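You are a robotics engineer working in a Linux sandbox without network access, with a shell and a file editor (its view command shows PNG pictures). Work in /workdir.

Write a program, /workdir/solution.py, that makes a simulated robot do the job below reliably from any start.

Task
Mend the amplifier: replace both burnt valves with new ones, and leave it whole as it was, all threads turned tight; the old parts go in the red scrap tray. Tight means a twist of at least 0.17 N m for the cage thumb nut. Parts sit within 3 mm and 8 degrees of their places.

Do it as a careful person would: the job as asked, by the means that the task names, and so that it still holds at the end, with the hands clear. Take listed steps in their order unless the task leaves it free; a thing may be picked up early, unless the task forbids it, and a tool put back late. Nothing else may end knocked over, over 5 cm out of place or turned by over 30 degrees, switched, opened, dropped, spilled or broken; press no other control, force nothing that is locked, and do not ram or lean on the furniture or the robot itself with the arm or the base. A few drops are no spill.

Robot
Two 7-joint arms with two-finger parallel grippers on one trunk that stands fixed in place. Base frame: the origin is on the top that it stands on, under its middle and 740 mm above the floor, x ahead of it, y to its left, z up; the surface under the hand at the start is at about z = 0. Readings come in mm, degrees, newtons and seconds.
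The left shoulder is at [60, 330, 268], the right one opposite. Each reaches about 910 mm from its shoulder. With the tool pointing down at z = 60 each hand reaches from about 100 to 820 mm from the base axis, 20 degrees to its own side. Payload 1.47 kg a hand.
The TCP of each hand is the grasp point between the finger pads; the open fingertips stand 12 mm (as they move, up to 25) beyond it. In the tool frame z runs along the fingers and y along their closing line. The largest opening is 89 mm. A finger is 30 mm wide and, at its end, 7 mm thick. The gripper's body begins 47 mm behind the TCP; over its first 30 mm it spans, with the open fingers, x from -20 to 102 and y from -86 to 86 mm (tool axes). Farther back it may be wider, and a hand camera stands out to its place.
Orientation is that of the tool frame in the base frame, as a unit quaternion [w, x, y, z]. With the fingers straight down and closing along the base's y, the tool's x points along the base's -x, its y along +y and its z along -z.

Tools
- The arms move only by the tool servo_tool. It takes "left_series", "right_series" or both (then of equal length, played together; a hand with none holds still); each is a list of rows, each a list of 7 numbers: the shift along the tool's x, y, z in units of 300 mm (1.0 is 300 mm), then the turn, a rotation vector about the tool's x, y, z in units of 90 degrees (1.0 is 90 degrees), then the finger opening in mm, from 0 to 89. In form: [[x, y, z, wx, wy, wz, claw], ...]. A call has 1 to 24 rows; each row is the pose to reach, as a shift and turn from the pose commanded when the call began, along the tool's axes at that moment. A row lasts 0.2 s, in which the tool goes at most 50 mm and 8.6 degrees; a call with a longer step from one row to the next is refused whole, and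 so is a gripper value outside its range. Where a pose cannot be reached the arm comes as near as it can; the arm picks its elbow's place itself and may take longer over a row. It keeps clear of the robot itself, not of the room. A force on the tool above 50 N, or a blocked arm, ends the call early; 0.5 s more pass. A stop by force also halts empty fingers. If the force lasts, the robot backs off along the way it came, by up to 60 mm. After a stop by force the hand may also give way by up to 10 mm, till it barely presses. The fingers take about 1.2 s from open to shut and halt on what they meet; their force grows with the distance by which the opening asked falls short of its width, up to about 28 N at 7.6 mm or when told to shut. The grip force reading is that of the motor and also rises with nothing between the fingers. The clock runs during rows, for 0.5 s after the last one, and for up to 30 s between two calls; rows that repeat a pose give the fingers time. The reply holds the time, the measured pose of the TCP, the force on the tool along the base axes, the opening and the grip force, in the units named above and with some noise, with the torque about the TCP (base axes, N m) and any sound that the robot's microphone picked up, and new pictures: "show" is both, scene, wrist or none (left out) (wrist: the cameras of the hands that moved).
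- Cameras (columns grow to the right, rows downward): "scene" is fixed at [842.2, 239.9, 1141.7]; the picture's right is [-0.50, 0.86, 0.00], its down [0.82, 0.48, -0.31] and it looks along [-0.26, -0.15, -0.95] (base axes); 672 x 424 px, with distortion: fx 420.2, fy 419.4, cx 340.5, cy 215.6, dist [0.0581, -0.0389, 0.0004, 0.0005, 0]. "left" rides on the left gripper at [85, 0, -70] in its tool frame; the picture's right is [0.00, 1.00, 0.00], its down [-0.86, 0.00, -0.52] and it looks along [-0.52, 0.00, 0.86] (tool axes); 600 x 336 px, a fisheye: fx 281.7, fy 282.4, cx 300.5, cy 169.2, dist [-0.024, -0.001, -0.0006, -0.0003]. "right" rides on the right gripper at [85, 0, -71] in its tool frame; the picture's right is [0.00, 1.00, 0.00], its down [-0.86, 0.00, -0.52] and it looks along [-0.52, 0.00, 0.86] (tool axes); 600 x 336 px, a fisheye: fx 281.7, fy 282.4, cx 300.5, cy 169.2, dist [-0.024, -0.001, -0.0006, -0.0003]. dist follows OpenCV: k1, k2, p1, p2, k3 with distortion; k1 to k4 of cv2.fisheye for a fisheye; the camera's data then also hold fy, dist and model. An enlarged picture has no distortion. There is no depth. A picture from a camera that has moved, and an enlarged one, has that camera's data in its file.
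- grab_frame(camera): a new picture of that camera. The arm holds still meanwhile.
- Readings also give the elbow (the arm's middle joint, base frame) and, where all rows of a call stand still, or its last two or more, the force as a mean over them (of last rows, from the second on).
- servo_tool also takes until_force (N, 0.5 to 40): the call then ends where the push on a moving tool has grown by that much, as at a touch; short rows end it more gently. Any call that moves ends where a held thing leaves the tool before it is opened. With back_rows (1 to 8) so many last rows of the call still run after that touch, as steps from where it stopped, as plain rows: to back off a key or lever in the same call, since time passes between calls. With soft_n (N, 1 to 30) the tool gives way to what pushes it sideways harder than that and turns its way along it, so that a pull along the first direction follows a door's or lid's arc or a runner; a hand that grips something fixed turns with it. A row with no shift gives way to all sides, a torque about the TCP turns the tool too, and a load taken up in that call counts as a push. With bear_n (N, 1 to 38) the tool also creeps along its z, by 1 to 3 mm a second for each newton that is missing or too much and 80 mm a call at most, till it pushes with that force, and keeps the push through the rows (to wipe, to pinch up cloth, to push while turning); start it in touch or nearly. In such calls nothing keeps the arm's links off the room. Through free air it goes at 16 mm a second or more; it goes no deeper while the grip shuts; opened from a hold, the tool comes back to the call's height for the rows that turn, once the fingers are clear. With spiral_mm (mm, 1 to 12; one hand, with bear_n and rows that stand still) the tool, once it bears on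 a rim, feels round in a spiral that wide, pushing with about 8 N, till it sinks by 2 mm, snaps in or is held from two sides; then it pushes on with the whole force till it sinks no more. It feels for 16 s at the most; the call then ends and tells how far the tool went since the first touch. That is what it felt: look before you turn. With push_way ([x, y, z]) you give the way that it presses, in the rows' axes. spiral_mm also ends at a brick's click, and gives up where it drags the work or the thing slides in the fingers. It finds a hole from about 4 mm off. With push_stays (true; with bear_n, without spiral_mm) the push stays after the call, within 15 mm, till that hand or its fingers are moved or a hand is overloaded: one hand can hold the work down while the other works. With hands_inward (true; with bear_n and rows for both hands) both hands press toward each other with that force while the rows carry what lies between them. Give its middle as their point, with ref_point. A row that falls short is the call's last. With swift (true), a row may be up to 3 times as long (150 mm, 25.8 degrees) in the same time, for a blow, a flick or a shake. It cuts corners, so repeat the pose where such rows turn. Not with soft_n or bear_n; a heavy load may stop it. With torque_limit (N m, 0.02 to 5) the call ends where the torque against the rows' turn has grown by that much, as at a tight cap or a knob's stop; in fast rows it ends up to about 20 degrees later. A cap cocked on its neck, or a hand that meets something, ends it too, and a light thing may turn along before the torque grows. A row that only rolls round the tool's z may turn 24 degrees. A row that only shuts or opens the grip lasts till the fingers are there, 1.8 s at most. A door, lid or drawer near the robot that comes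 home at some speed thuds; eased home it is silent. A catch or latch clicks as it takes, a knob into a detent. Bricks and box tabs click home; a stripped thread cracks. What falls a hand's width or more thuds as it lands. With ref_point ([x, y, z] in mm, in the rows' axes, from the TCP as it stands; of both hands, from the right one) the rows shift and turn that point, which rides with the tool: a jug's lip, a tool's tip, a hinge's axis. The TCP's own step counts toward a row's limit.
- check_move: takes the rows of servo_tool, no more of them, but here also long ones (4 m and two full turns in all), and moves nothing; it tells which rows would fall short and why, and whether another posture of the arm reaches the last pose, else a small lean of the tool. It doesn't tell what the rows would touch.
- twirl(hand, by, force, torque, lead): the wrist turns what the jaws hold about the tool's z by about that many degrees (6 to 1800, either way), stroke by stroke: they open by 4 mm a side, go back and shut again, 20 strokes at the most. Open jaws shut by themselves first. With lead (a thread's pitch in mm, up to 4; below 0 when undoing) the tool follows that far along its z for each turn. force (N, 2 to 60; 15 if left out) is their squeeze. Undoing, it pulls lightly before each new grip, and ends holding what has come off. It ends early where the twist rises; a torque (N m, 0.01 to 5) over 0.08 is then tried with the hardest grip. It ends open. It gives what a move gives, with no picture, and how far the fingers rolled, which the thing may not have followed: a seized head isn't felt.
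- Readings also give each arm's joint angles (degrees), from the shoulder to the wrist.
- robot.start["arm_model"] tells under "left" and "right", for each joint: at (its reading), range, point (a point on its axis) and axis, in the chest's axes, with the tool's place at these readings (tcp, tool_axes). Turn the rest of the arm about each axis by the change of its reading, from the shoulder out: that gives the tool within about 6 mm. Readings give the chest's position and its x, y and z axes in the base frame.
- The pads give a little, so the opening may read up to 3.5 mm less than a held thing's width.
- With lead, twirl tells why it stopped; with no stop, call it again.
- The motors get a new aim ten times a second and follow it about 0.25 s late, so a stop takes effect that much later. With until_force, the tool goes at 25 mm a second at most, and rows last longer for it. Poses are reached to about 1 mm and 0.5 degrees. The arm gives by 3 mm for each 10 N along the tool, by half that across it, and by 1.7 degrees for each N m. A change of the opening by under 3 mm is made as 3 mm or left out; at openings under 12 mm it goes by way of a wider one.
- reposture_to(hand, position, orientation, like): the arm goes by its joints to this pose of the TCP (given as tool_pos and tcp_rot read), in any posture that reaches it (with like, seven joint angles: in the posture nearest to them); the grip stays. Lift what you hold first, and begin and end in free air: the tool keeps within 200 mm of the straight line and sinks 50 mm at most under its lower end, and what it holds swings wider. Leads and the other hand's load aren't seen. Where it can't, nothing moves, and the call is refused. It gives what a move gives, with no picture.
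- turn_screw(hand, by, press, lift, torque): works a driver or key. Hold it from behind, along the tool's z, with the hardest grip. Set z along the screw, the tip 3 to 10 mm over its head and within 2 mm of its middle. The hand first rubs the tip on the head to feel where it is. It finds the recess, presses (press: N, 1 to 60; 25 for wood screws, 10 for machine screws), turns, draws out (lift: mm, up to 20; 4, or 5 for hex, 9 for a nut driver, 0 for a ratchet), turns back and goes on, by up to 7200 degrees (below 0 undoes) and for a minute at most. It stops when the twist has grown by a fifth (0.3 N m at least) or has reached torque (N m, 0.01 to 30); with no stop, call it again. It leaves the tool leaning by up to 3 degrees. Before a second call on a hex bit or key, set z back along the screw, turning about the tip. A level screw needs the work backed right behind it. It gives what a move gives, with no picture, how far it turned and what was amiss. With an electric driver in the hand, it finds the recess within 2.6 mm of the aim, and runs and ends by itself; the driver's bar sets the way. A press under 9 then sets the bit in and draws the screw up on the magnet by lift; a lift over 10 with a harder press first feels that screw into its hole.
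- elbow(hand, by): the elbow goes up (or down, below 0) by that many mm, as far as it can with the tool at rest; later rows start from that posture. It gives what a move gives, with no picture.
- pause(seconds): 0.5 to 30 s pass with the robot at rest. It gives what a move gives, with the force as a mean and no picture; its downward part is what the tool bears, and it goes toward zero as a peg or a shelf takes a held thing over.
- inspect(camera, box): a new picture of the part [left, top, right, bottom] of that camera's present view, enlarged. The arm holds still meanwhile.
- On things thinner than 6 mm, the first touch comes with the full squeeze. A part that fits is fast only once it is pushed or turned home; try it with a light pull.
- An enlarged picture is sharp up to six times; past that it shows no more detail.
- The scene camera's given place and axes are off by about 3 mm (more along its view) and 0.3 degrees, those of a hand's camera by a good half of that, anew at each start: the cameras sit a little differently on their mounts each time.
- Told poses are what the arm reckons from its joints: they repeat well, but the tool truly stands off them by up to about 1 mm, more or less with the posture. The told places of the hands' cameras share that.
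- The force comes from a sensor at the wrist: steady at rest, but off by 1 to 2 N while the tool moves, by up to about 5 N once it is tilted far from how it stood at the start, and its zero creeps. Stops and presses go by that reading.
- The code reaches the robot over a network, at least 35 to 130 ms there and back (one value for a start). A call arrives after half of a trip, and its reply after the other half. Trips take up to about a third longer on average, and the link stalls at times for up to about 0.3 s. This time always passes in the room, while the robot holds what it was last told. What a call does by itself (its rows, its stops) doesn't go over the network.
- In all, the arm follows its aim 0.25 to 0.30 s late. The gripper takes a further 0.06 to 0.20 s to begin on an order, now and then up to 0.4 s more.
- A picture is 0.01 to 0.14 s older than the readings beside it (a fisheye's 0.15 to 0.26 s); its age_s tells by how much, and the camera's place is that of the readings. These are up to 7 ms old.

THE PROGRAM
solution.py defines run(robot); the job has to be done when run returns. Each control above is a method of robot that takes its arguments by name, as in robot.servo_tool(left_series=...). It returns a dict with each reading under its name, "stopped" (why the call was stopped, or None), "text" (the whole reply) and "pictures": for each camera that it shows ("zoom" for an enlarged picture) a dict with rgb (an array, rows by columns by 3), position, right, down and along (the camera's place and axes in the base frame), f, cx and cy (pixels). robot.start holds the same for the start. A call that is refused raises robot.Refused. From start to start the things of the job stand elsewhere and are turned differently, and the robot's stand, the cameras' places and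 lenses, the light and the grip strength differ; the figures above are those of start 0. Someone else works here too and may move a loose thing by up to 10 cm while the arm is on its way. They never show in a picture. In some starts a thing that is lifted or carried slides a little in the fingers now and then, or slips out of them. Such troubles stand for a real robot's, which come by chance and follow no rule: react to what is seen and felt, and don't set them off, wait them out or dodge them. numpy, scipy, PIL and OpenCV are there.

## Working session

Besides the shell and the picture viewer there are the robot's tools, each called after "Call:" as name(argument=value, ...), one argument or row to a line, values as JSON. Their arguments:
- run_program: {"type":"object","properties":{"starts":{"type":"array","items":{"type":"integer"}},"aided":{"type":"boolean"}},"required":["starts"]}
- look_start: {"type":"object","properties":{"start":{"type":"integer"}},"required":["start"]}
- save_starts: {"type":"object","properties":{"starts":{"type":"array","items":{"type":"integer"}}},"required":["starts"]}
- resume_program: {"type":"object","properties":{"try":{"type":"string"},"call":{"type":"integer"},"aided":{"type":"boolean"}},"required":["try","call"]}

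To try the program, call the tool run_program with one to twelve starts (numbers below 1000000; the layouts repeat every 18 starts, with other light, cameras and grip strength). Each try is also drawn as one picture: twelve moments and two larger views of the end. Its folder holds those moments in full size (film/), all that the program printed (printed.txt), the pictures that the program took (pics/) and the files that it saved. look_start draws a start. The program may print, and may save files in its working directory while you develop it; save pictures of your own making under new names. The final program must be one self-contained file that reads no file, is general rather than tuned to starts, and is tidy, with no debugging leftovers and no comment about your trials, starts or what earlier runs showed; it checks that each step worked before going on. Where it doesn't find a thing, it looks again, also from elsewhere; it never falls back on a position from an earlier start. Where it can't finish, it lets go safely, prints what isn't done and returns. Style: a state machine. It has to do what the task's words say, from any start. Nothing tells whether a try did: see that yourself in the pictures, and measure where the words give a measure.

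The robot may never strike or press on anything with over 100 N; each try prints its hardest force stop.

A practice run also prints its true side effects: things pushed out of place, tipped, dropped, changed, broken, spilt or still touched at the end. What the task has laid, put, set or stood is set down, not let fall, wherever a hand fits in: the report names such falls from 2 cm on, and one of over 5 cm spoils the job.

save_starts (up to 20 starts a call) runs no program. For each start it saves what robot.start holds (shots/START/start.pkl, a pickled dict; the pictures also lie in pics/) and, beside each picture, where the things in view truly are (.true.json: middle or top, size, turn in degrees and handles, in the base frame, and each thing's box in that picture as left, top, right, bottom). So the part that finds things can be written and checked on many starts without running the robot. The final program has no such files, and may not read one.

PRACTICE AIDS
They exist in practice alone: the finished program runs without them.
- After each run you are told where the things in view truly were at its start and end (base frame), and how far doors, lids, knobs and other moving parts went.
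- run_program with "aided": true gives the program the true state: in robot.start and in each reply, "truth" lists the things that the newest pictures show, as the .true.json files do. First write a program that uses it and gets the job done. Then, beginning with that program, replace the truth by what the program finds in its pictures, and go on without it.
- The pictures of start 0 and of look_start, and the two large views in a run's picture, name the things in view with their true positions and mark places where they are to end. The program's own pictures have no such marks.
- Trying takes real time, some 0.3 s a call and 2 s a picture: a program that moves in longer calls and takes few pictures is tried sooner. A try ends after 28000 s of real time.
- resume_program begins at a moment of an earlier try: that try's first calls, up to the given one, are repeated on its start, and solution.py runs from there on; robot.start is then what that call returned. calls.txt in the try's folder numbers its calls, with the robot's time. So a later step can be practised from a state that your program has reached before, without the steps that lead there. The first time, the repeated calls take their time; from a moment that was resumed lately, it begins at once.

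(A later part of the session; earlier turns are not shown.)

```bash
cd /workdir; export OMP_NUM_THREADS=1; sed -n 1,40p lab.py | cut -c1-160; ls runs/052_start174/*.pkl | xargs -n1 basename | tr '\n' ' '; sed -n 60,200p src/d_fit.py
```

```text
import glob,pickle,sys,json,time,os
def use(*names):
    g=globals()
    for n in names: exec(compile(open(f'/workdir/src/{n}.py').read(),n,'exec'),g)
use(*[os.path.basename(f)[:-3] for f in sorted(glob.glob('/workdir/src/[a-z]_*.py'))])
MODEL=pickle.load(open('/workdir/shots/0/start.pkl','rb'))['arm_model']
def rundir(run): return sorted(glob.glob(f'/workdir/runs/{run}*'))[0]
def rec(run,n): return pickle.load(open(rundir(run)+f'/p{n:03d}.pkl','rb'))
def pics(run): return sorted(int(os.path.basename(f)[1:-4]) for f in glob.glob(rundir(run)+'/p[0-9]*.pkl'))
class Fake:
    def __init__(s,state): s.start=dict(state); s.start.setdefault('arm_model',MODEL)
def arms_of(state):
    link=Link(Fake(state)); return {h:Arm(link,h) for h in HANDS}
def mkview(pic,cam,state):
    arms=arms_of(state); own=arms.get(cam)
    v=View(pic,own.pose if own else None,[b for a in arms.values() for b in a.shape(with_camera=a is not own)]); v.cam=cam
    return v
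GREY={}
def view(run,n):
    d=rec(run,n); v=mkview(d['pic'],d['camera'],d['state'])
    if run not in GREY:
        try: GREY[run]={c:w.grey for c,w in start(run)[1].items()}
        except Exception: GREY[run]={c:np.full(3,130.) for c in ('scene','left','right')}
    v.grey=GREY[run][d['camera']]; return v
def truth(run,n): return rec(run,n)['state'].get('truth',[])
def ortho(v,A,z,xr,yr,res=0.25,tick=10):
    xs=np.arange(xr[0],xr[1],res); ys=np.arange(yr[1],yr[0],-res)
    X,Y=np.meshgrid(xs,ys); P=A(np.stack([X,Y,np.full_like(X,z)],-1))
    im=sample(v.rgb,v.project(P))[:,:,::-1].copy()
    for x in range(int(math.ceil(xr[0]/tick))*tick,int(xr[1]),tick):
        u=int((x-xr[0])/res); cv2.line(im,(u,0),(u,6),(0,255,0),1)
        if x%(2*tick)==0: cv2.putText(im,str(x),(u-10,18),0,.35,(0,255,0),1)
    for y in range(int(math.ceil(yr[0]/tick))*tick,int(yr[1]),tick):
        u=int((yr[1]-y)/res); cv2.line(im,(0,u),(6,u),(0,255,0),1)
        if y%(2*tick)==0: cv2.putText(im,str(y),(8,u+4),0,.35,(0,255,0),1)
    return im
def grid(out,ims,cols,scale=1):
    rows=[]
    if scale!=1: ims=[cv2.resize(i,None,fx=scale,fy=scale,interpolation=cv2.INTER_AREA if scale<1 else cv2.INTER_CUBIC) for i in ims]
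    for k in range(0,len(ims),cols):
p003.pkl p006.pkl p008.pkl p009.pkl p012.pkl p014.pkl p018.pkl p020.pkl p022.pkl p024.pkl p026.pkl p028.pkl p030.pkl p032.pkl p034.pkl p036.pkl p038.pkl     rows = outline(pose.inverse()(view.pose.p))
    total = len(rows)
    rows = rows[view.sees(pose(rows[:, :3]) + 4 * unit(view.pose.p - pose.p), screens)[1]]
    places = pose(rows[:, :3])
    uv = view.project(places)
    across = (view.project(places + 0.1 * rows[:, 3:6] @ pose.R.T) - uv)[:, ::-1] * [1, -1]
    across /= np.linalg.norm(across, axis=1, keepdims=True) + 1e-12
    across *= np.sign(np.sum(across * (view.project(places + 0.1 * rows[:, 6:9] @ pose.R.T) - uv), 1, keepdims=True))
    return places, uv, across, rows[:, 9], total


def edge_layers(view, point, reach, faint=0.05):
    """For 16 ways, then for 8 of either shade: how strong an edge runs across it within reach of each pixel."""
    scale = view.scale(point)
    blur = max(0.8, 0.35 * scale)
    image = view.softened(blur).mean(-1)
    gx, gy = (cv2.Sobel(image, -1, *order) * blur / 4 for order in ((1, 0), (0, 1)))
    size = np.hypot(gx, gy) + 1e-6
    disc = cv2.getStructuringElement(cv2.MORPH_ELLIPSE, (2 * max(1, round(reach * scale)) + 1,) * 2)
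    layers = [cv2.dilate(size / (size + faint) * ramp((gx * math.cos(a) + gy * math.sin(a)) / size, 0.85, 0.96), disc)
              for a in np.arange(16) * math.pi / 8]
    return np.array(layers + [np.maximum(layers[k], layers[k + 8]) for k in range(8)])


def scan_outline(views, outline, poses, shifts, reach, screens):
    """How well the outline lies on edges for each pose moved by each shift."""
    sums, counts = np.zeros((len(poses), len(shifts))), np.zeros((len(poses), 1))
    for view in views:
        layers = edge_layers(view, poses[0].p, reach)
        for k, pose in enumerate(poses):
            places, uv, across, shade, total = crossings(view, outline, pose, screens)
            way = np.rint(np.arctan2(across[:, 1], across[:, 0]) * 8 / math.pi).astype(int)
            layer = np.where(shade == 0, 16 + way % 8, (way + 8 * (shade < 0)) % 16)
            slopes = np.stack([view.project(places + axis) - uv for axis in (EX, EY, EZ)])
            u, v = np.moveaxis(np.clip(uv + np.tensordot(shifts, slopes, 1) + 0.5, 0, view.size - 1).astype(int), -1, 0)
            sums[k] += layers[layer, v, u].sum(1) + 0.25 * (total - len(uv))
            counts[k] += total
    return sums / counts


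def edge_profiles(views, outline, pose, frame, reach, screens):
    """Edge strength across each outline point, and how each moves with shifts and turns in the frame's axes."""
    steps = np.linspace(-reach, reach, 61)
    strengths, slopes, total = [], [], 0
    for view in views:
        places, uv, across, shade, count = crossings(view, outline, pose, screens)
        total += count
        if not len(uv):
            continue
        along, shade = across[:, ::-1] * [1, -1], shade[:, None]
        scale = view.scale(pose.p)
        blur = max(0.9, scale * reach / 30)
        image = view.softened(blur)
        spots = uv[:, None] + across[:, None] * (steps * scale)[:, None]
        slope = sum(sample(image, spots + (blur * across + k * along)[:, None])
                    - sample(image, spots + (k * along - blur * across)[:, None]) for k in (-2, 0, 2)) / 3
        either = np.linalg.norm(slope, axis=-1) / math.sqrt(3)
        strength = np.where(shade == 0, either, np.maximum(0, slope.mean(-1) * shade))
        strengths.append(strength * view.within(spots))
        motions = [np.broadcast_to(axis, places.shape) for axis in frame.R.T]
        motions += [np.cross(axis, places - frame.p) * math.radians(1) for axis in frame.R.T]
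        slopes.append(np.column_stack([np.sum((view.project(places + 0.1 * m) - uv) * across, 1) * 10 / scale
                                       for m in motions]))
    if not strengths:
        return steps, np.zeros((0, 61)), np.zeros((0, 6)), total
    return steps, np.vstack(strengths), np.vstack(slopes), total


def fit_outline(views, outline, pose, slack, screens=(), frame=None, faint=0.05, fine=0.5):
    """Moves a pose until its outline lies on the pictures' edges.

    slack is how far off the pose may be: shifts and turns in its own axes or the frame's, 0 for what is known."""
    slack, screens, frame = np.array(slack, float), list(screens), frame or pose
    body = frame.inverse() * pose
    random, moved = np.random.default_rng(0), np.zeros(6)
    fine = max(fine, 1.5 / max(view.scale(pose.p) for view in views))
    reach = max(1.5 * slack[:3].max(), 2 * fine)
    while True:
        steps, strength, J, total = edge_profiles(views, outline, frame * body, frame, reach, screens)
        if len(J) < 12:
            return Fit(pose, 0.0, 0.0)
        worth = strength / (strength + faint)
        spread = slack * min(1.0, reach / (1.5 * slack[:3].max()))
        mean, root = np.zeros(6), np.diag(spread * 0.6)
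        for _ in range(10):
            trials = mean + random.standard_normal((500, 6)) @ root.T
            trials[0] = mean
            cells = np.clip(np.rint((trials @ J.T) / reach * 30 + 30).astype(int), 0, 60)
            merit = worth[np.arange(len(J)), cells].mean(1)
            merit -= 0.01 * np.sum(((moved + trials) / np.maximum(slack, 1e-6)) ** 2, 1)
            best = trials[np.argsort(-merit)[:40]]
            root = np.linalg.cholesky(np.cov(best.T) * 1.2 + 0.1 * root @ root.T + 1e-14 * np.eye(6))
            mean = best.mean(0)
        moved += mean
        frame = frame * Pose(mean[:3], from_rotvec(mean[3:]))
        if reach <= 3 * fine:
            break
        reach = max(reach / 2.5, 3 * fine)
    free = slack > 0
    for _ in range(3):
        steps, strength, J, total = edge_profiles(views, outline, frame * body, frame, 2 * fine, screens)
        if len(J) < 12:
            return Fit(pose, 0.0, 0.0)
        peaks = np.argmax(strength * np.exp(-0.5 * (steps / (2 * fine)) ** 2), 1)
        peak, offset = strength[np.arange(len(J)), peaks], steps[peaks]
        prior, change = np.diag((0.3 * fine / slack[free]) ** 2), np.zeros(free.sum())
        for _ in range(8):
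            error = offset - J[:, free] @ change
            weight = (peak / (peak + faint)) ** 2 / (1 + (error / (0.5 * fine)) ** 2) ** 2
            normal = J[:, free].T @ (weight[:, None] * J[:, free]) + prior
            change = np.linalg.solve(normal, J[:, free].T @ (weight * offset) - prior @ moved[free])
        step = np.zeros(6)
        step[free] = change
        moved += step
        frame = frame * Pose(step[:3], from_rotvec(step[3:]))
    return Fit(frame * body, float(np.mean((peak > 0.6 * faint) & (np.abs(error) < fine))), len(J) / total)


def seek_outline(views, outline, pose, reach, twist, grain):
    """Where, within that reach and twist of a level pose, the outline lies best on edges, to about the grain."""
    poses = [pose * flat_pose(0, 0, yaw) for yaw in np.arange(-twist, twist + 1, 2)]
    shifts = np.array(spots(*[np.arange(-reach, reach + grain / 2, grain)] * 2, 0))
    merits = scan_outline(views, outline, poses, shifts, grain, ())
    k, j = np.unravel_index(merits.argmax(), merits.shape)
    return poses[k].moved(shifts[j])


def mount_error(views, outline, pose, height):
    """How far a hand's camera sits off its told place, from a level outline at that height seen from several sides."""
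    rows, places = [np.hstack([np.zeros((3, 2)), 0.05 * np.eye(3)])], [np.zeros(3)]
    for view in views:
        fit = fit_outline([view], outline, seek_outline([view], outline, pose, 12, 0, 1.0), [3, 3, 5, 0, 0, 3])
        if fit.support < 0.45:
            return None
        ray = fit.pose(EZ * height) - view.pose.p
        rows.append(np.hstack([np.eye(2), np.outer(ray[:2] / ray[2], view.tool.R[2]) - view.tool.R[:2]]))
        places.append((view.pose.p + ray * (pose.p[2] + height - view.pose.p[2]) / ray[2])[:2])
    error = np.linalg.lstsq(np.vstack(rows), np.concatenate(places), rcond=None)[0][2:]
    return error if norm(error) < 12 else None
```

```bash
cd /workdir && ls && wc -l src/*.py && cat mk.sh && cat src/e24.py && cat mocks.sh
```

```text
__pycache__
cpk.py
dbg.py
ed.py
lab.py
m1.py
m10.py
m2.py
m3.py
m4.py
m5.py
m6.py
m7.py
m8.py
m9.py
m_a.txt
m_b.txt
mk.sh
mock.py
mocks.sh
mont.py
old
p1.py
p2.py
p3.py
p4.py
pics
pk.py
runs
shots
solution.py
src
start0
sumtruth.py
t1.py
t10.py
t11.py
t12.py
t13.py
t14.py
t15.py
t16.py
t17.py
t18.py
t19.py
t2.py
t20.py
t21.py
t22.py
t23.py
t24.py
t25.py
t26.py
t27.py
t28.py
t29.py
t3.py
t30.py
t31.py
t32.py
t33.py
t34.py
t35.py
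t36.py
t37.py
t38.py
t39.py
t4.py
t40.py
t41.py
t42.py
t43.py
t44.py
t45.py
t46.py
t47.py
t48.py
t49.py
t5.py
t50.py
t51.py
t52.py
t53.py
t54.py
t55.py
t56.py
t57.py
t58.py
t59.py
t6.py
t7.py
t8.py
t9.py
ts.sh
tt.sh
tv.sh
v
   147 src/a_geom.py
   251 src/b_arm.py
    70 src/base0.py
   136 src/c_view.py
   200 src/d_fit.py
    91 src/dev.py
    19 src/e1.py
     1 src/e10.py
     3 src/e11.py
     3 src/e12.py
    29 src/e13.py
     4 src/e14.py
    23 src/e15.py
    27 src/e16.py
    17 src/e17.py
    10 src/e18.py
    33 src/e19.py
    22 src/e2.py
     5 src/e20.py
    18 src/e21.py
    48 src/e22.py
    26 src/e23.py
    29 src/e24.py
    31 src/e3.py
    25 src/e4.py
    57 src/e5.py
    39 src/e6.py
    25 src/e7.py
    17 src/e8.py
    32 src/e9.py
    79 src/e_plan.py
   338 src/f_things.py
   215 src/g_room.py
   648 src/h_hand.py
   798 src/i_job.py
  3516 total
#!/bin/bash
# mk.sh name... : solution.py = library + named parts
cd /workdir/src; cat [a-z]_*.py $(for n in "$@"; do echo $n.py; done) > ../solution.py; python3 -m py_compile ../solution.py


MAX_SETBACKS = 5
_fcs, _flc, _tr = fit_cage_shape, fit_loose_cage, top_roughness
def fit_cage_shape(*a):
    t = time.time(); r = _fcs(*a); note(f'      shape {r[1]:.2f} mid {r[0](CAGE_MIDDLE).round()} {P(r[0])} {time.time()-t:.0f}s'); return r
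def top_roughness(*a):
    r = _tr(*a); note(f'      roughness {r:.3f} z {a[1].R[:,2].round(2)}'); return r
def fit_loose_cage(*a):
    r = _flc(*a); note('      cage', r and (r(CAGE_MIDDLE).round(1), P(r))); return r
def fresh_job(robot):
    start = dict(robot.start); start['pictures'] = {c: robot.grab_frame(camera=c)['pictures'][c] for c in ('scene', 'left', 'right')}
    class R:
        def __getattr__(s, k): return start if k == 'start' else getattr(robot, k)
    job = Job(R()); JOB[:] = [job]; return job
def run(robot):
    job = fresh_job(robot); room = job.room
    SETUP(job, room)
    state = 'survey'
    while state:
        state = job.step(state)
STOP_AT = ('pull_valve',)
def SETUP(job, room):
    T = [t for c in ('scene', 'left') for t in job.link.robot.grab_frame(camera=c)['truth']]
    nuts = sorted({tuple(t['centre'][:2]) for t in T if t['name'] == 'cage thumb nut'}); print(nuts, [(t['centre'], t['yaw'], t['tilt']) for t in T if t['name'] == 'valve cage'][:1])
    room.cage.state, room.cage.pose = 'missing', flat_pose(400, -100, 171, 100)
    for p, at in zip(room.nuts, nuts * 2): p.state, p.pose = 'loose', flat_pose(*at, 0)
_rc = Job.rescue_cage
Job.rescue_cage = lambda self: _rc(self) if self.visits['drag_cage'] else 'plan_drag'
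#!/bin/bash
cd /workdir; python3 mock.py $(seq 0 17) > m_a.txt 2>&1 & 
cd /workdir; python3 mock.py $(seq 18 35) > m_b.txt 2>&1; wait
cat m_a.txt m_b.txt | grep -v "is mended" | grep -v "OK.*report \[\]$" | cut -c1-250; echo "ok: $(cat m_a.txt m_b.txt | grep -c 'OK.*report \[\]$')"; grep -h "set_aside\|<" m_a.txt m_b.txt | cut -c1-90
```

```bash
cd /workdir && export OMP_NUM_THREADS=1 && cp -r src old/src_ctx14 && (nohup ./mocks.sh > mocks_out.txt 2>&1 &) ; sed -n 1,420p src/i_job.py
```

```text
# ---------------------------------------------------------------- the job

PITCH, SNUG = 1.0, 0.13
SHUT, NUT_SHUT, NUT_GAPE = 2.0, NUT_WIDTH - 14, NUT_WIDTH + 8
PASSING, FIRM = ("passing",), ("passing", "firm")
HANDOVERS = {giver: Pose((500, -130 * way, 270), axes_from(level(80 * way) + 0.84 * EZ, EZ) @ turn(EZ, 15 * way))
             for giver, way in (("right", 1), ("left", -1))}
TURNOVER, FINGER_GAP = Pose((500, -60, 280), axes_from(EY + EZ, EZ) @ turn(EX, -35)), 2.5
LAST_RESORTS = {"give_up": "lower_loads", "lower_loads": "finish", "finish": "report"}


class Job:
    """The state machine: each state does one step, checks it and names the next state.

    A state that fails raises a Setback, which leads through recover and survey back to choose."""

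    def __init__(self, robot):
        self.link, self.room = Link(robot), Room()
        hands = {side: Hand(self.link, side, self.room) for side in HANDS}
        self.left, self.right = self.hands = tuple(hands.values())
        self.left.other, self.right.other = self.right, self.left
        for side, hand in hands.items():
            hand.camera = Camera(self.link, side, hands)
        self.scene = Camera(self.link, "scene", hands)
        self.first_views = [self.scene.lens, self.left.camera.lens, self.right.camera.lens]
        self.hand = self.part = self.socket = self.purpose = self.grip = self.stroke = None
        self.measured = False
        self.visits, self.setbacks = collections.Counter(), collections.Counter()

    def step(self, state):
        self.visits[state] += 1
        try:
            return getattr(self, state)()
        except (Setback, self.link.robot.Refused, np.linalg.LinAlgError) as setback:
            print(f"{state}: {setback}")
            self.setbacks[state] += 1
            hopeless = self.setbacks[state] >= 6 or sum(self.setbacks.values()) >= 20
            return LAST_RESORTS.get(state, "give_up" if hopeless else "recover")

    def nearest(self, point):
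        return sorted(self.hands, key=lambda hand: hand.span(point))

    # ---- deciding

    def choose(self):
        room, cage = self.room, [self.room.cage]
        if self.visits["choose"] > 150:
            return "give_up"
        for self.hand in self.hands:
            if self.hand.load:
                self.part = self.hand.load
                return "use_load"
        steps = [(room.nuts + cage + room.burnt, "missing", "search_seats"),
                 (room.nuts, "stray", "fetch_part"), (room.nuts, "fitted", "undo_nut"), (cage, "fitted", "lift_cage"),
                 (room.burnt, "loose", "fetch_lying"), (room.burnt, "fitted", "pull_valve"),
                 (room.new, "started", "press_valve"), (room.new, "missing", "search_seats"),
                 (room.new, "standing", "fetch_standing"), (room.new, "loose", "fetch_lying"),
                 (cage, "loose", "fetch_part"), (room.nuts, "started", "tighten_nut"),
                 (room.nuts, "loose", "fetch_part")]
        for parts, state, step in steps:
            for self.part in parts:
                if self.part.state == state:
                    return step if self.measured or state == "missing" else "measure"
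        return "finish"

    def use_load(self):
        room, part = self.room, self.part
        if part in room.burnt:
            return "scrap" if self.hand is self.left else "set_aside"
        if part in room.new:
            return "measure" if self.purpose == "plug" and not self.measured else self.purpose
        if part is room.cage and self.purpose:
            return self.purpose
        if self.hand is self.right:
            return "take_nut_back" if self.purpose == "turn_over" else "park"
        if on_edge(part.hold) or any(other.state != "mended" for other in room.new + [room.cage] if other is not part):
            return "park"
        if part is room.cage:
            return "fit_cage" if self.measured else "park"
        return "fit_nut" if self.measured else "measure"

    # ---- looking over the table

    def survey(self):
        room, known = self.room, self.room.amplifier
        views, self.first_views = self.first_views, []
        for side in (90, 0, -90):
            self.left.go_home()
            self.right.go_home()
            views.append(self.right.look(vec(580, -240, 0), 900, 480, -side))
            self.right.go_home()
            views += [self.left.look(point, 900, 480, side) for point in (vec(560, 100, 0), vec(600, 420, 0))]
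            views.append(self.scene.whole())
            if room.furnish(views):
                break
        else:
            raise Setback("the amplifier, the tray and the valve block are not all in sight")
        if known and np.all(np.less(known.gap(room.amplifier), (9, 3))):
            room.amplifier = known
        room.map_floor(views)
        return "choose"

    def measure(self):
        """Fixes the amplifier's pose by its two posts."""
        hand, room, places = self.left, self.room, []
        self.right.go_home()
        for seat in room.posts:
            nut = next((nut for nut in room.nuts if nut.seat is seat and nut.state in ON_SEAT), None)
            outline = nut_outline if nut else stud_outline if room.cage.state in ON_SEAT else post_outline
            pose, height = (room.where(nut), NUT_HEIGHT) if nut else (room.amplifier * seat, STUD_TOP - CAGE_TOP)
            if hand.camera.error.any():
                swings = ((45, -45), (100, 10), (-10, -100))[self.setbacks["measure"] % 3]
                views = [hand.look(pose(EZ * height), 32, 170, hand.outward(pose.p) + swing, 16) for swing in swings]
            else:
                views = hand.calibrate(outline, pose, height, 32, 155)
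            fit = fit_outline(views, outline, seek_outline(views, outline, pose, 16, 0, 0.8), [2, 2, 0, 0, 0, 0])
            if fit.support < 0.45:
                raise Setback("a post of the amplifier is not where it was")
            places.append(fit.pose.p)
        if abs(norm((places[0] - places[1])[:2]) - 2 * POST_X) > 1.5:
            raise Setback("the amplifier's posts do not match")
        room.amplifier = flat_pose(*np.mean(places, 0)[:2], heading(places[0] - places[1]))
        self.measured = True
        return "choose"

    def check_seat(self):
        """Looks whether the part that was just fitted sits right down."""
        hand, part = self.hand, self.part
        seat = self.room.where(part)
        pose = hand.sight(part, seat, [0.7, 0.7, 5, 0, 0, 0])
        if pose is None or abs(pose.p[2] - seat.p[2]) > 3:
            pose = hand.see_seated(part, seat)
        if pose is None:
            part.state, part.pose = "missing", seat
        elif pose.p[2] - seat.p[2] > 3 or leans(pose):
            self.reopen(part.seat, pose)
        else:
            return "choose"
        raise Setback(f"the {part.name} does not sit in its place")

    def reopen(self, seat, pose):
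        """Notes that the part is on that seat with that pose, and has to come off it."""
        part = self.part
        part.state = "standing" if part in self.room.new else "fitted"
        part.seat, part.pose, part.rise = seat, pose, max(0.0, pose.p[2] - seat.p[2])

    # ---- searching for a missing part

    def pick_out(self, parts, places):
        """Looks closely at the likely places in turn, for parts of one sort. Tells whether all were found."""
        room, parts, looks = self.room, list(parts), 0
        swings = ((70, -70), (110, -20), (20, -110))[self.part.misses % 3]
        for near in places:
            if not parts or looks >= 6:
                break
            if distance_to(room.part_boxes(), near(EZ * 10)[None])[0] < 8:
                continue
            part, looks = parts[0], looks + 1
            hand = self.left if part.kind != "valve" and self.left.span(near.p) < 700 else self.nearest(near.p)[0]
            if hand is self.right and not hand.camera.error.any():
                self.see_block()
            hand.other.go_home()
            pose = hand.see_loose(part, near, swings)
            if pose:
                scrapped, stray = part in room.burnt and room.in_tray(pose.p), part.kind == "nut" and near.p[2] > 0
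                part.state, part.pose = "scrapped" if scrapped else "stray" if stray else "loose", pose
                parts.pop(0)
        return not parts

    def search_seats(self):
        """Looks whether the part has fallen onto a seat."""
        room, part = self.room, self.part
        for seat in room.free_seats(part) if part.pose else ():
            place = room.amplifier * seat
            if norm((place.p - part.pose.p)[:2]) < 150 or part.misses > 1:
                self.right.go_home()
                pose = self.left.see_seated(part, place)
                if pose:
                    self.reopen(seat, pose)
                    return "choose"
        by_block = part in room.new and (part.pose is None or norm(part.pose.p - room.block.p) < 170)
        return "search_block" if by_block else "search_near"

    def search_near(self):
        part = self.part
        centre = part.pose.p * (1, 1, 0)
        hand = self.nearest(centre)[0]
        hand.other.go_home()
        views = hand.look_round(centre, 260, 400, (80, -80))
        if views and self.pick_out([part], self.room.likely_places(part.kind, views, centre, 220)):
            return "choose"
        return "search_block" if part in self.room.new else "search_table"

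    def see_block(self):
        """Looks at the valve block anew, and returns a wide view of it and some close ones."""
        hand, room = self.right, self.room
        self.left.go_home()
        wide = hand.look(room.block.p, 300, 400, 100)
        fit = fit_outline([wide], block_outline, room.block, [8, 8, 0, 0, 0, 5], fine=1.0)
        if fit.support < 0.4:
            raise Setback("the valve block is not where it was")
        if hand.camera.error.any():
            side = hand.outward(fit.pose.p)
            views = [hand.look(fit.pose(EZ * 30), 130, 240, side + swing, 22) for swing in (90, -90)]
        else:
            views = hand.calibrate(block_outline, fit.pose, BLOCK_HEIGHT, 130, 240)
        room.block = fit_outline(views, block_outline, fit.pose, [4, 4, 0, 0, 0, 2]).pose
        return wide, views

    def search_block(self):
        """Looks for the new valves in the block's holes, then round about it."""
        room, (wide, views) = self.room, self.see_block()
        for valve in room.new:
            if valve.state == "standing" and valve.pose.p[2] < SEATED_HEIGHT - 10:
                valve.state = "missing"
        wanted = [valve for valve in room.new if valve.state == "missing"]
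        for x in both(HOLE_X):
            hole = room.block * flat_pose(x, 0, 0, STANDING_HEIGHT)
            fit = fit_outline(views, valve_outline, hole, [2, 2, 0, 3, 3, 0], block_boxes(room.block))
            if wanted and fit.support > 0.45:
                valve = wanted.pop(0)
                valve.state, valve.pose = "standing", fit.pose
        if not wanted or self.pick_out(wanted, room.likely_places("valve", [wide] + views, room.block.p, 260)):
            return "choose"
        self.part = next(valve for valve in wanted if valve.state == "missing")
        return "search_table"

    def search_table(self):
        room, part = self.room, self.part
        centres = [vec(x, y, 0) for x in (340, 620) for y in (-380, -120, 140, 400)]
        for centre in sorted(centres, key=lambda centre: norm(centre - (part.pose or room.block).p)):
            hand = self.nearest(centre)[0]
            hand.other.go_home()
            views = hand.look_round(centre, 260, 400, (80, -80))
            if views and self.pick_out([part], room.likely_places(part.kind, views, centre, 180)[:3]):
                return "choose"
        if part in room.burnt and part.misses:
            part.state = "lost"
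        raise Setback(f"the {part.name} is not found")

    def find_again(self):
        """Looks where a valve or the cage that was just moved has come to rest."""
        part = self.part
        part.state, base = "missing", part.pose(CAGE_MIDDLE if part.kind == "cage" else EZ * VALVE_BASE)
        self.pick_out([part], [flat_pose(base[0], base[1], 0, self.room.floor_under(base))])
        return "choose"

    # ---- nuts and cage

    def grasp_nut(self, direction):
        """Shuts on a nut that is on its post, with the wrist ready for a stroke that way."""
        hand, nut = self.left, self.part
        pose = self.room.where(nut)
        self.right.go_home()
        hand.fly(from_above(pose, NUT_GRIP + 45, hand.outward(pose.p) - pose.yaw), 36)
        pose = hand.sight(nut, pose, [4, 4, 0, 0, 0, 0])
        if pose is None:
            raise Setback("the thumb nut is not where it was")
        self.hand, self.stroke = hand, hand.wind_up(direction)
        hand.close_on(nut, from_above(pose, NUT_GRIP, hand.aim.yaw - pose.yaw), NUT_WIDTH)

    def undo_nut(self):
        """Turns the nut stroke by stroke, until a light pull lifts it."""
        hand, nut = self.left, self.part
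        self.grasp_nut(-1)
        lead = PITCH * self.stroke / 360
        for _ in range(12):
            rows = [(hand.aim, NUT_SHUT)] + hand.rolls(hand.aim, self.stroke, NUT_SHUT, lead)
            end, pull = rows[-1][0], bool(nut.rise > 4.2)
            nut.rise -= lead
            stopped = hand.play(rows + [(end.advanced(-3), NUT_SHUT)] * 3 * pull, swift=True)
            if stopped or abs(hand.opening - NUT_WIDTH) > 3:
                nut.state, nut.pose = "missing", self.room.where(nut)
                raise Setback("the fingers have lost the thumb nut")
            if pull and hand.force[2] > -2.5:
                hand.carry(nut, hand.pose * from_above(flat_pose(0, 0, 0), NUT_GRIP, 0).inverse())
                hand.draw_out(20, 5)
                return "choose"
            hand.play([(end, NUT_SHUT)] * pull + [(end, NUT_GAPE)] + hand.rolls(end, -self.stroke, NUT_GAPE))
        nut.state, nut.pose = "missing", self.room.amplifier * nut.seat
        raise Setback("the thumb nut does not come off")

    def lift_cage(self):
        hand, cage, self.purpose = self.left, self.part, None
        pose = self.room.where(cage)
        side = hand.easiest(pose.p, (pose.yaw, pose.yaw + 180))[0] - pose.yaw
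        self.right.go_home()
        hand.fly(from_above(pose, CAGE_GRIP + 60, side), 75)
        pose = hand.sight(cage, pose, [4, 4, 0, 0, 0, 3])
        if pose is None:
            raise Setback("the cage is not where it was")
        hand.take(cage, pose, from_above(pose, CAGE_GRIP, side), CAGE_WIDTH)
        hand.draw_out(18, 5)
        hand.move(hand.aim.advanced(-100), step=20)
        return "choose"

    def park(self):
        """Sets a nut or the cage on bare table. A nut leaves the cage its place, and is laid flat if it is on edge."""
        hand, room, part, reserved = self.hand, self.room, self.part, []
        topples = on_edge(part.hold)
        if not topples:
            hand.see_load()
        if part is not room.cage and room.cage.state == "fitted":
            hold = from_above(flat_pose(0, 0, 0), CAGE_GRIP, 0).inverse()
            reserved = [cage_box(place) for place in itertools.islice(self.left.parkings(room.cage, hold), 1)]
        tool = hand.fly_to_parking(hand.toppling_hold() if topples else part.hold, reserved)
        if topples:
            hand.move(tool, step=6)
            hand.let_go("missing", 45)
        else:
            hand.set_down(tool, "loose")
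            part.pose = flat_pose(*part.pose.p[:2], part.pose.yaw)
        return "choose"

    def fetch_part(self):
        """Decides how to take a loose nut or the cage; the right hand helps with a nut that the left cannot get at."""
        part, self.purpose = self.part, None
        if part.kind == "cage":
            self.hand, self.grip = self.left, not leans(part.pose) and self.left.upright_grip(part)
            return "lift_part" if self.grip else "rescue_cage"
        for self.hand in self.hands:
            self.grip = self.hand.upright_grip(part)
            if self.grip:
                return "lift_part"
        if part.state != "stray":
            raise Setback(f"the {part.name} lies where no hand can take it")
        part.state = "loose"
        return "choose"

    def lift_part(self):
        hand, part, (tool, gape) = self.hand, self.part, self.grip
        if part is self.room.cage:
            slack, width, leeway = [4, 4, 0, 0, 0, 3], CAGE_WIDTH, 3.5
        elif on_edge(part.pose):
            slack, width, leeway = [0, 3, 3, 5, 0, 0], (NUT_WIDTH + NUT_HEIGHT) / 2, 10
        else:
            slack, width, leeway = [4, 4, 0, 0, 0, 0], NUT_WIDTH, 3.5
        hand.other.go_home()
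        hand.fly(tool.advanced(-50), gape)
        pose = hand.sight(part, part.pose, slack) if hand.has_in_view(part) else part.pose
        if pose is None:
            part.state = "missing"
            return "choose"
        hand.take(part, pose, pose * part.pose.inverse() * tool, width, leeway)
        hand.move(hand.aim.advanced(-40), step=15)
        return "choose"

    def rescue_cage(self):
        """Takes a cage that has tumbled, or stands out of the left hand's way, wherever it can be held."""
        cage = self.part
        for self.hand in self.nearest(cage.pose.p):
            for tool, width in itertools.islice(self.hand.rescue_grips(cage.pose), 12):
                self.hand.other.go_home()
                self.hand.go_home()
                if self.hand.try_flight(tool.advanced(-60), width + 20):
                    self.hand.take(cage, cage.pose, tool, width)
                    self.purpose = "stand_cage" if can_stand(cage.hold.inverse()) else "pass_cage"
                    self.hand.draw_out(50, 8)
                    return "choose"
        return "plan_drag"

    def plan_drag(self):
        """Seeks a way to slide the cage to where it can be taken, or else toward open table."""
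        cage, strokes = self.part, []
        self.room.vacate(cage, cage.pose)
        if levelled(cage.pose) and abs(cage.pose.R[2, 0]) < 0.5 and self.visits["drag_cage"] < 6:
            for self.hand in self.nearest(cage.pose.p):
                for self.stroke, end in itertools.islice(self.hand.dragging_strokes(), 100):
                    if any(next(hand.rescue_grips(end), None) for hand in self.hands):
                        return "drag_cage"
                    strokes.append((norm(end(CAGE_MIDDLE) - cage.pose(CAGE_MIDDLE)), self.hand, self.stroke))
        if not strokes:
            raise Setback("the cage lies where no hand can take it")
        _, self.hand, self.stroke = max(strokes, key=lambda stroke: stroke[0])
        return "drag_cage"

    def drag_cage(self):
        hand, cage, tools = self.hand, self.part, self.stroke
        hand.other.go_home()
        hand.fly(tools[0].moved(EZ * 40), 89)
        hand.line_up(tools[0].moved(EZ * 12))
        if not hand.feel(tools[0].moved(-EZ * 8), 2, 3):
            raise Setback("the fingertips do not meet the cage")
        start = hand.aim
        ways = [hand.line(a, b, 89, 12.5, 8.58) for a, b in zip(tools[::3], tools[3::3])]
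        hand.play([(start, 89)] * 3 + [(pose.moved(start.p - tools[0].p), 89) for way in ways for pose, _ in way],
                  bear_n=12)
        cage.pose = hand.aim * start.inverse() * cage.pose
        hand.move(hand.aim.moved(EZ * 15), hand.aim.moved(EZ * 50), step=8)
        return "find_again"

    def pass_cage(self):
        """One hand holds the cage out; the other takes it by its top."""
        giver, taker, cage = self.hand, self.hand.other, self.part
        plan = giver.cage_handover(cage.hold.inverse(), cage.width)
        if plan is None:
            raise Setback("the other hand cannot take the cage over")
        pose, grip = plan
        taker.go_home()
        giver.fly(pose * cage.hold.inverse())
        giver.check_cage()
        taker.fly((pose * grip).advanced(-70), 80)
        pose = taker.sight(cage, pose, [5, 5, 5, 4, 4, 4]) or pose
        taker.take_over(cage, pose, pose * grip, CAGE_WIDTH)
        self.purpose = "stand_cage"
        giver.go_home()
        return "choose"

    def stand_cage(self):
        self.hand.set_down(self.hand.fly_to_parking(self.part.hold), "loose")
        return "find_again"

    def fit_cage(self):
        hand, room, cage = self.left, self.room, self.part
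        seat = room.amplifier * cage.seat
        self.right.go_home()
        hand.fly((seat * cage.hold.inverse()).moved(EZ * 122))
        hand.see_load()
        tool = seat * cage.hold.inverse()
        hand.move(tool.moved(EZ * 122))
```

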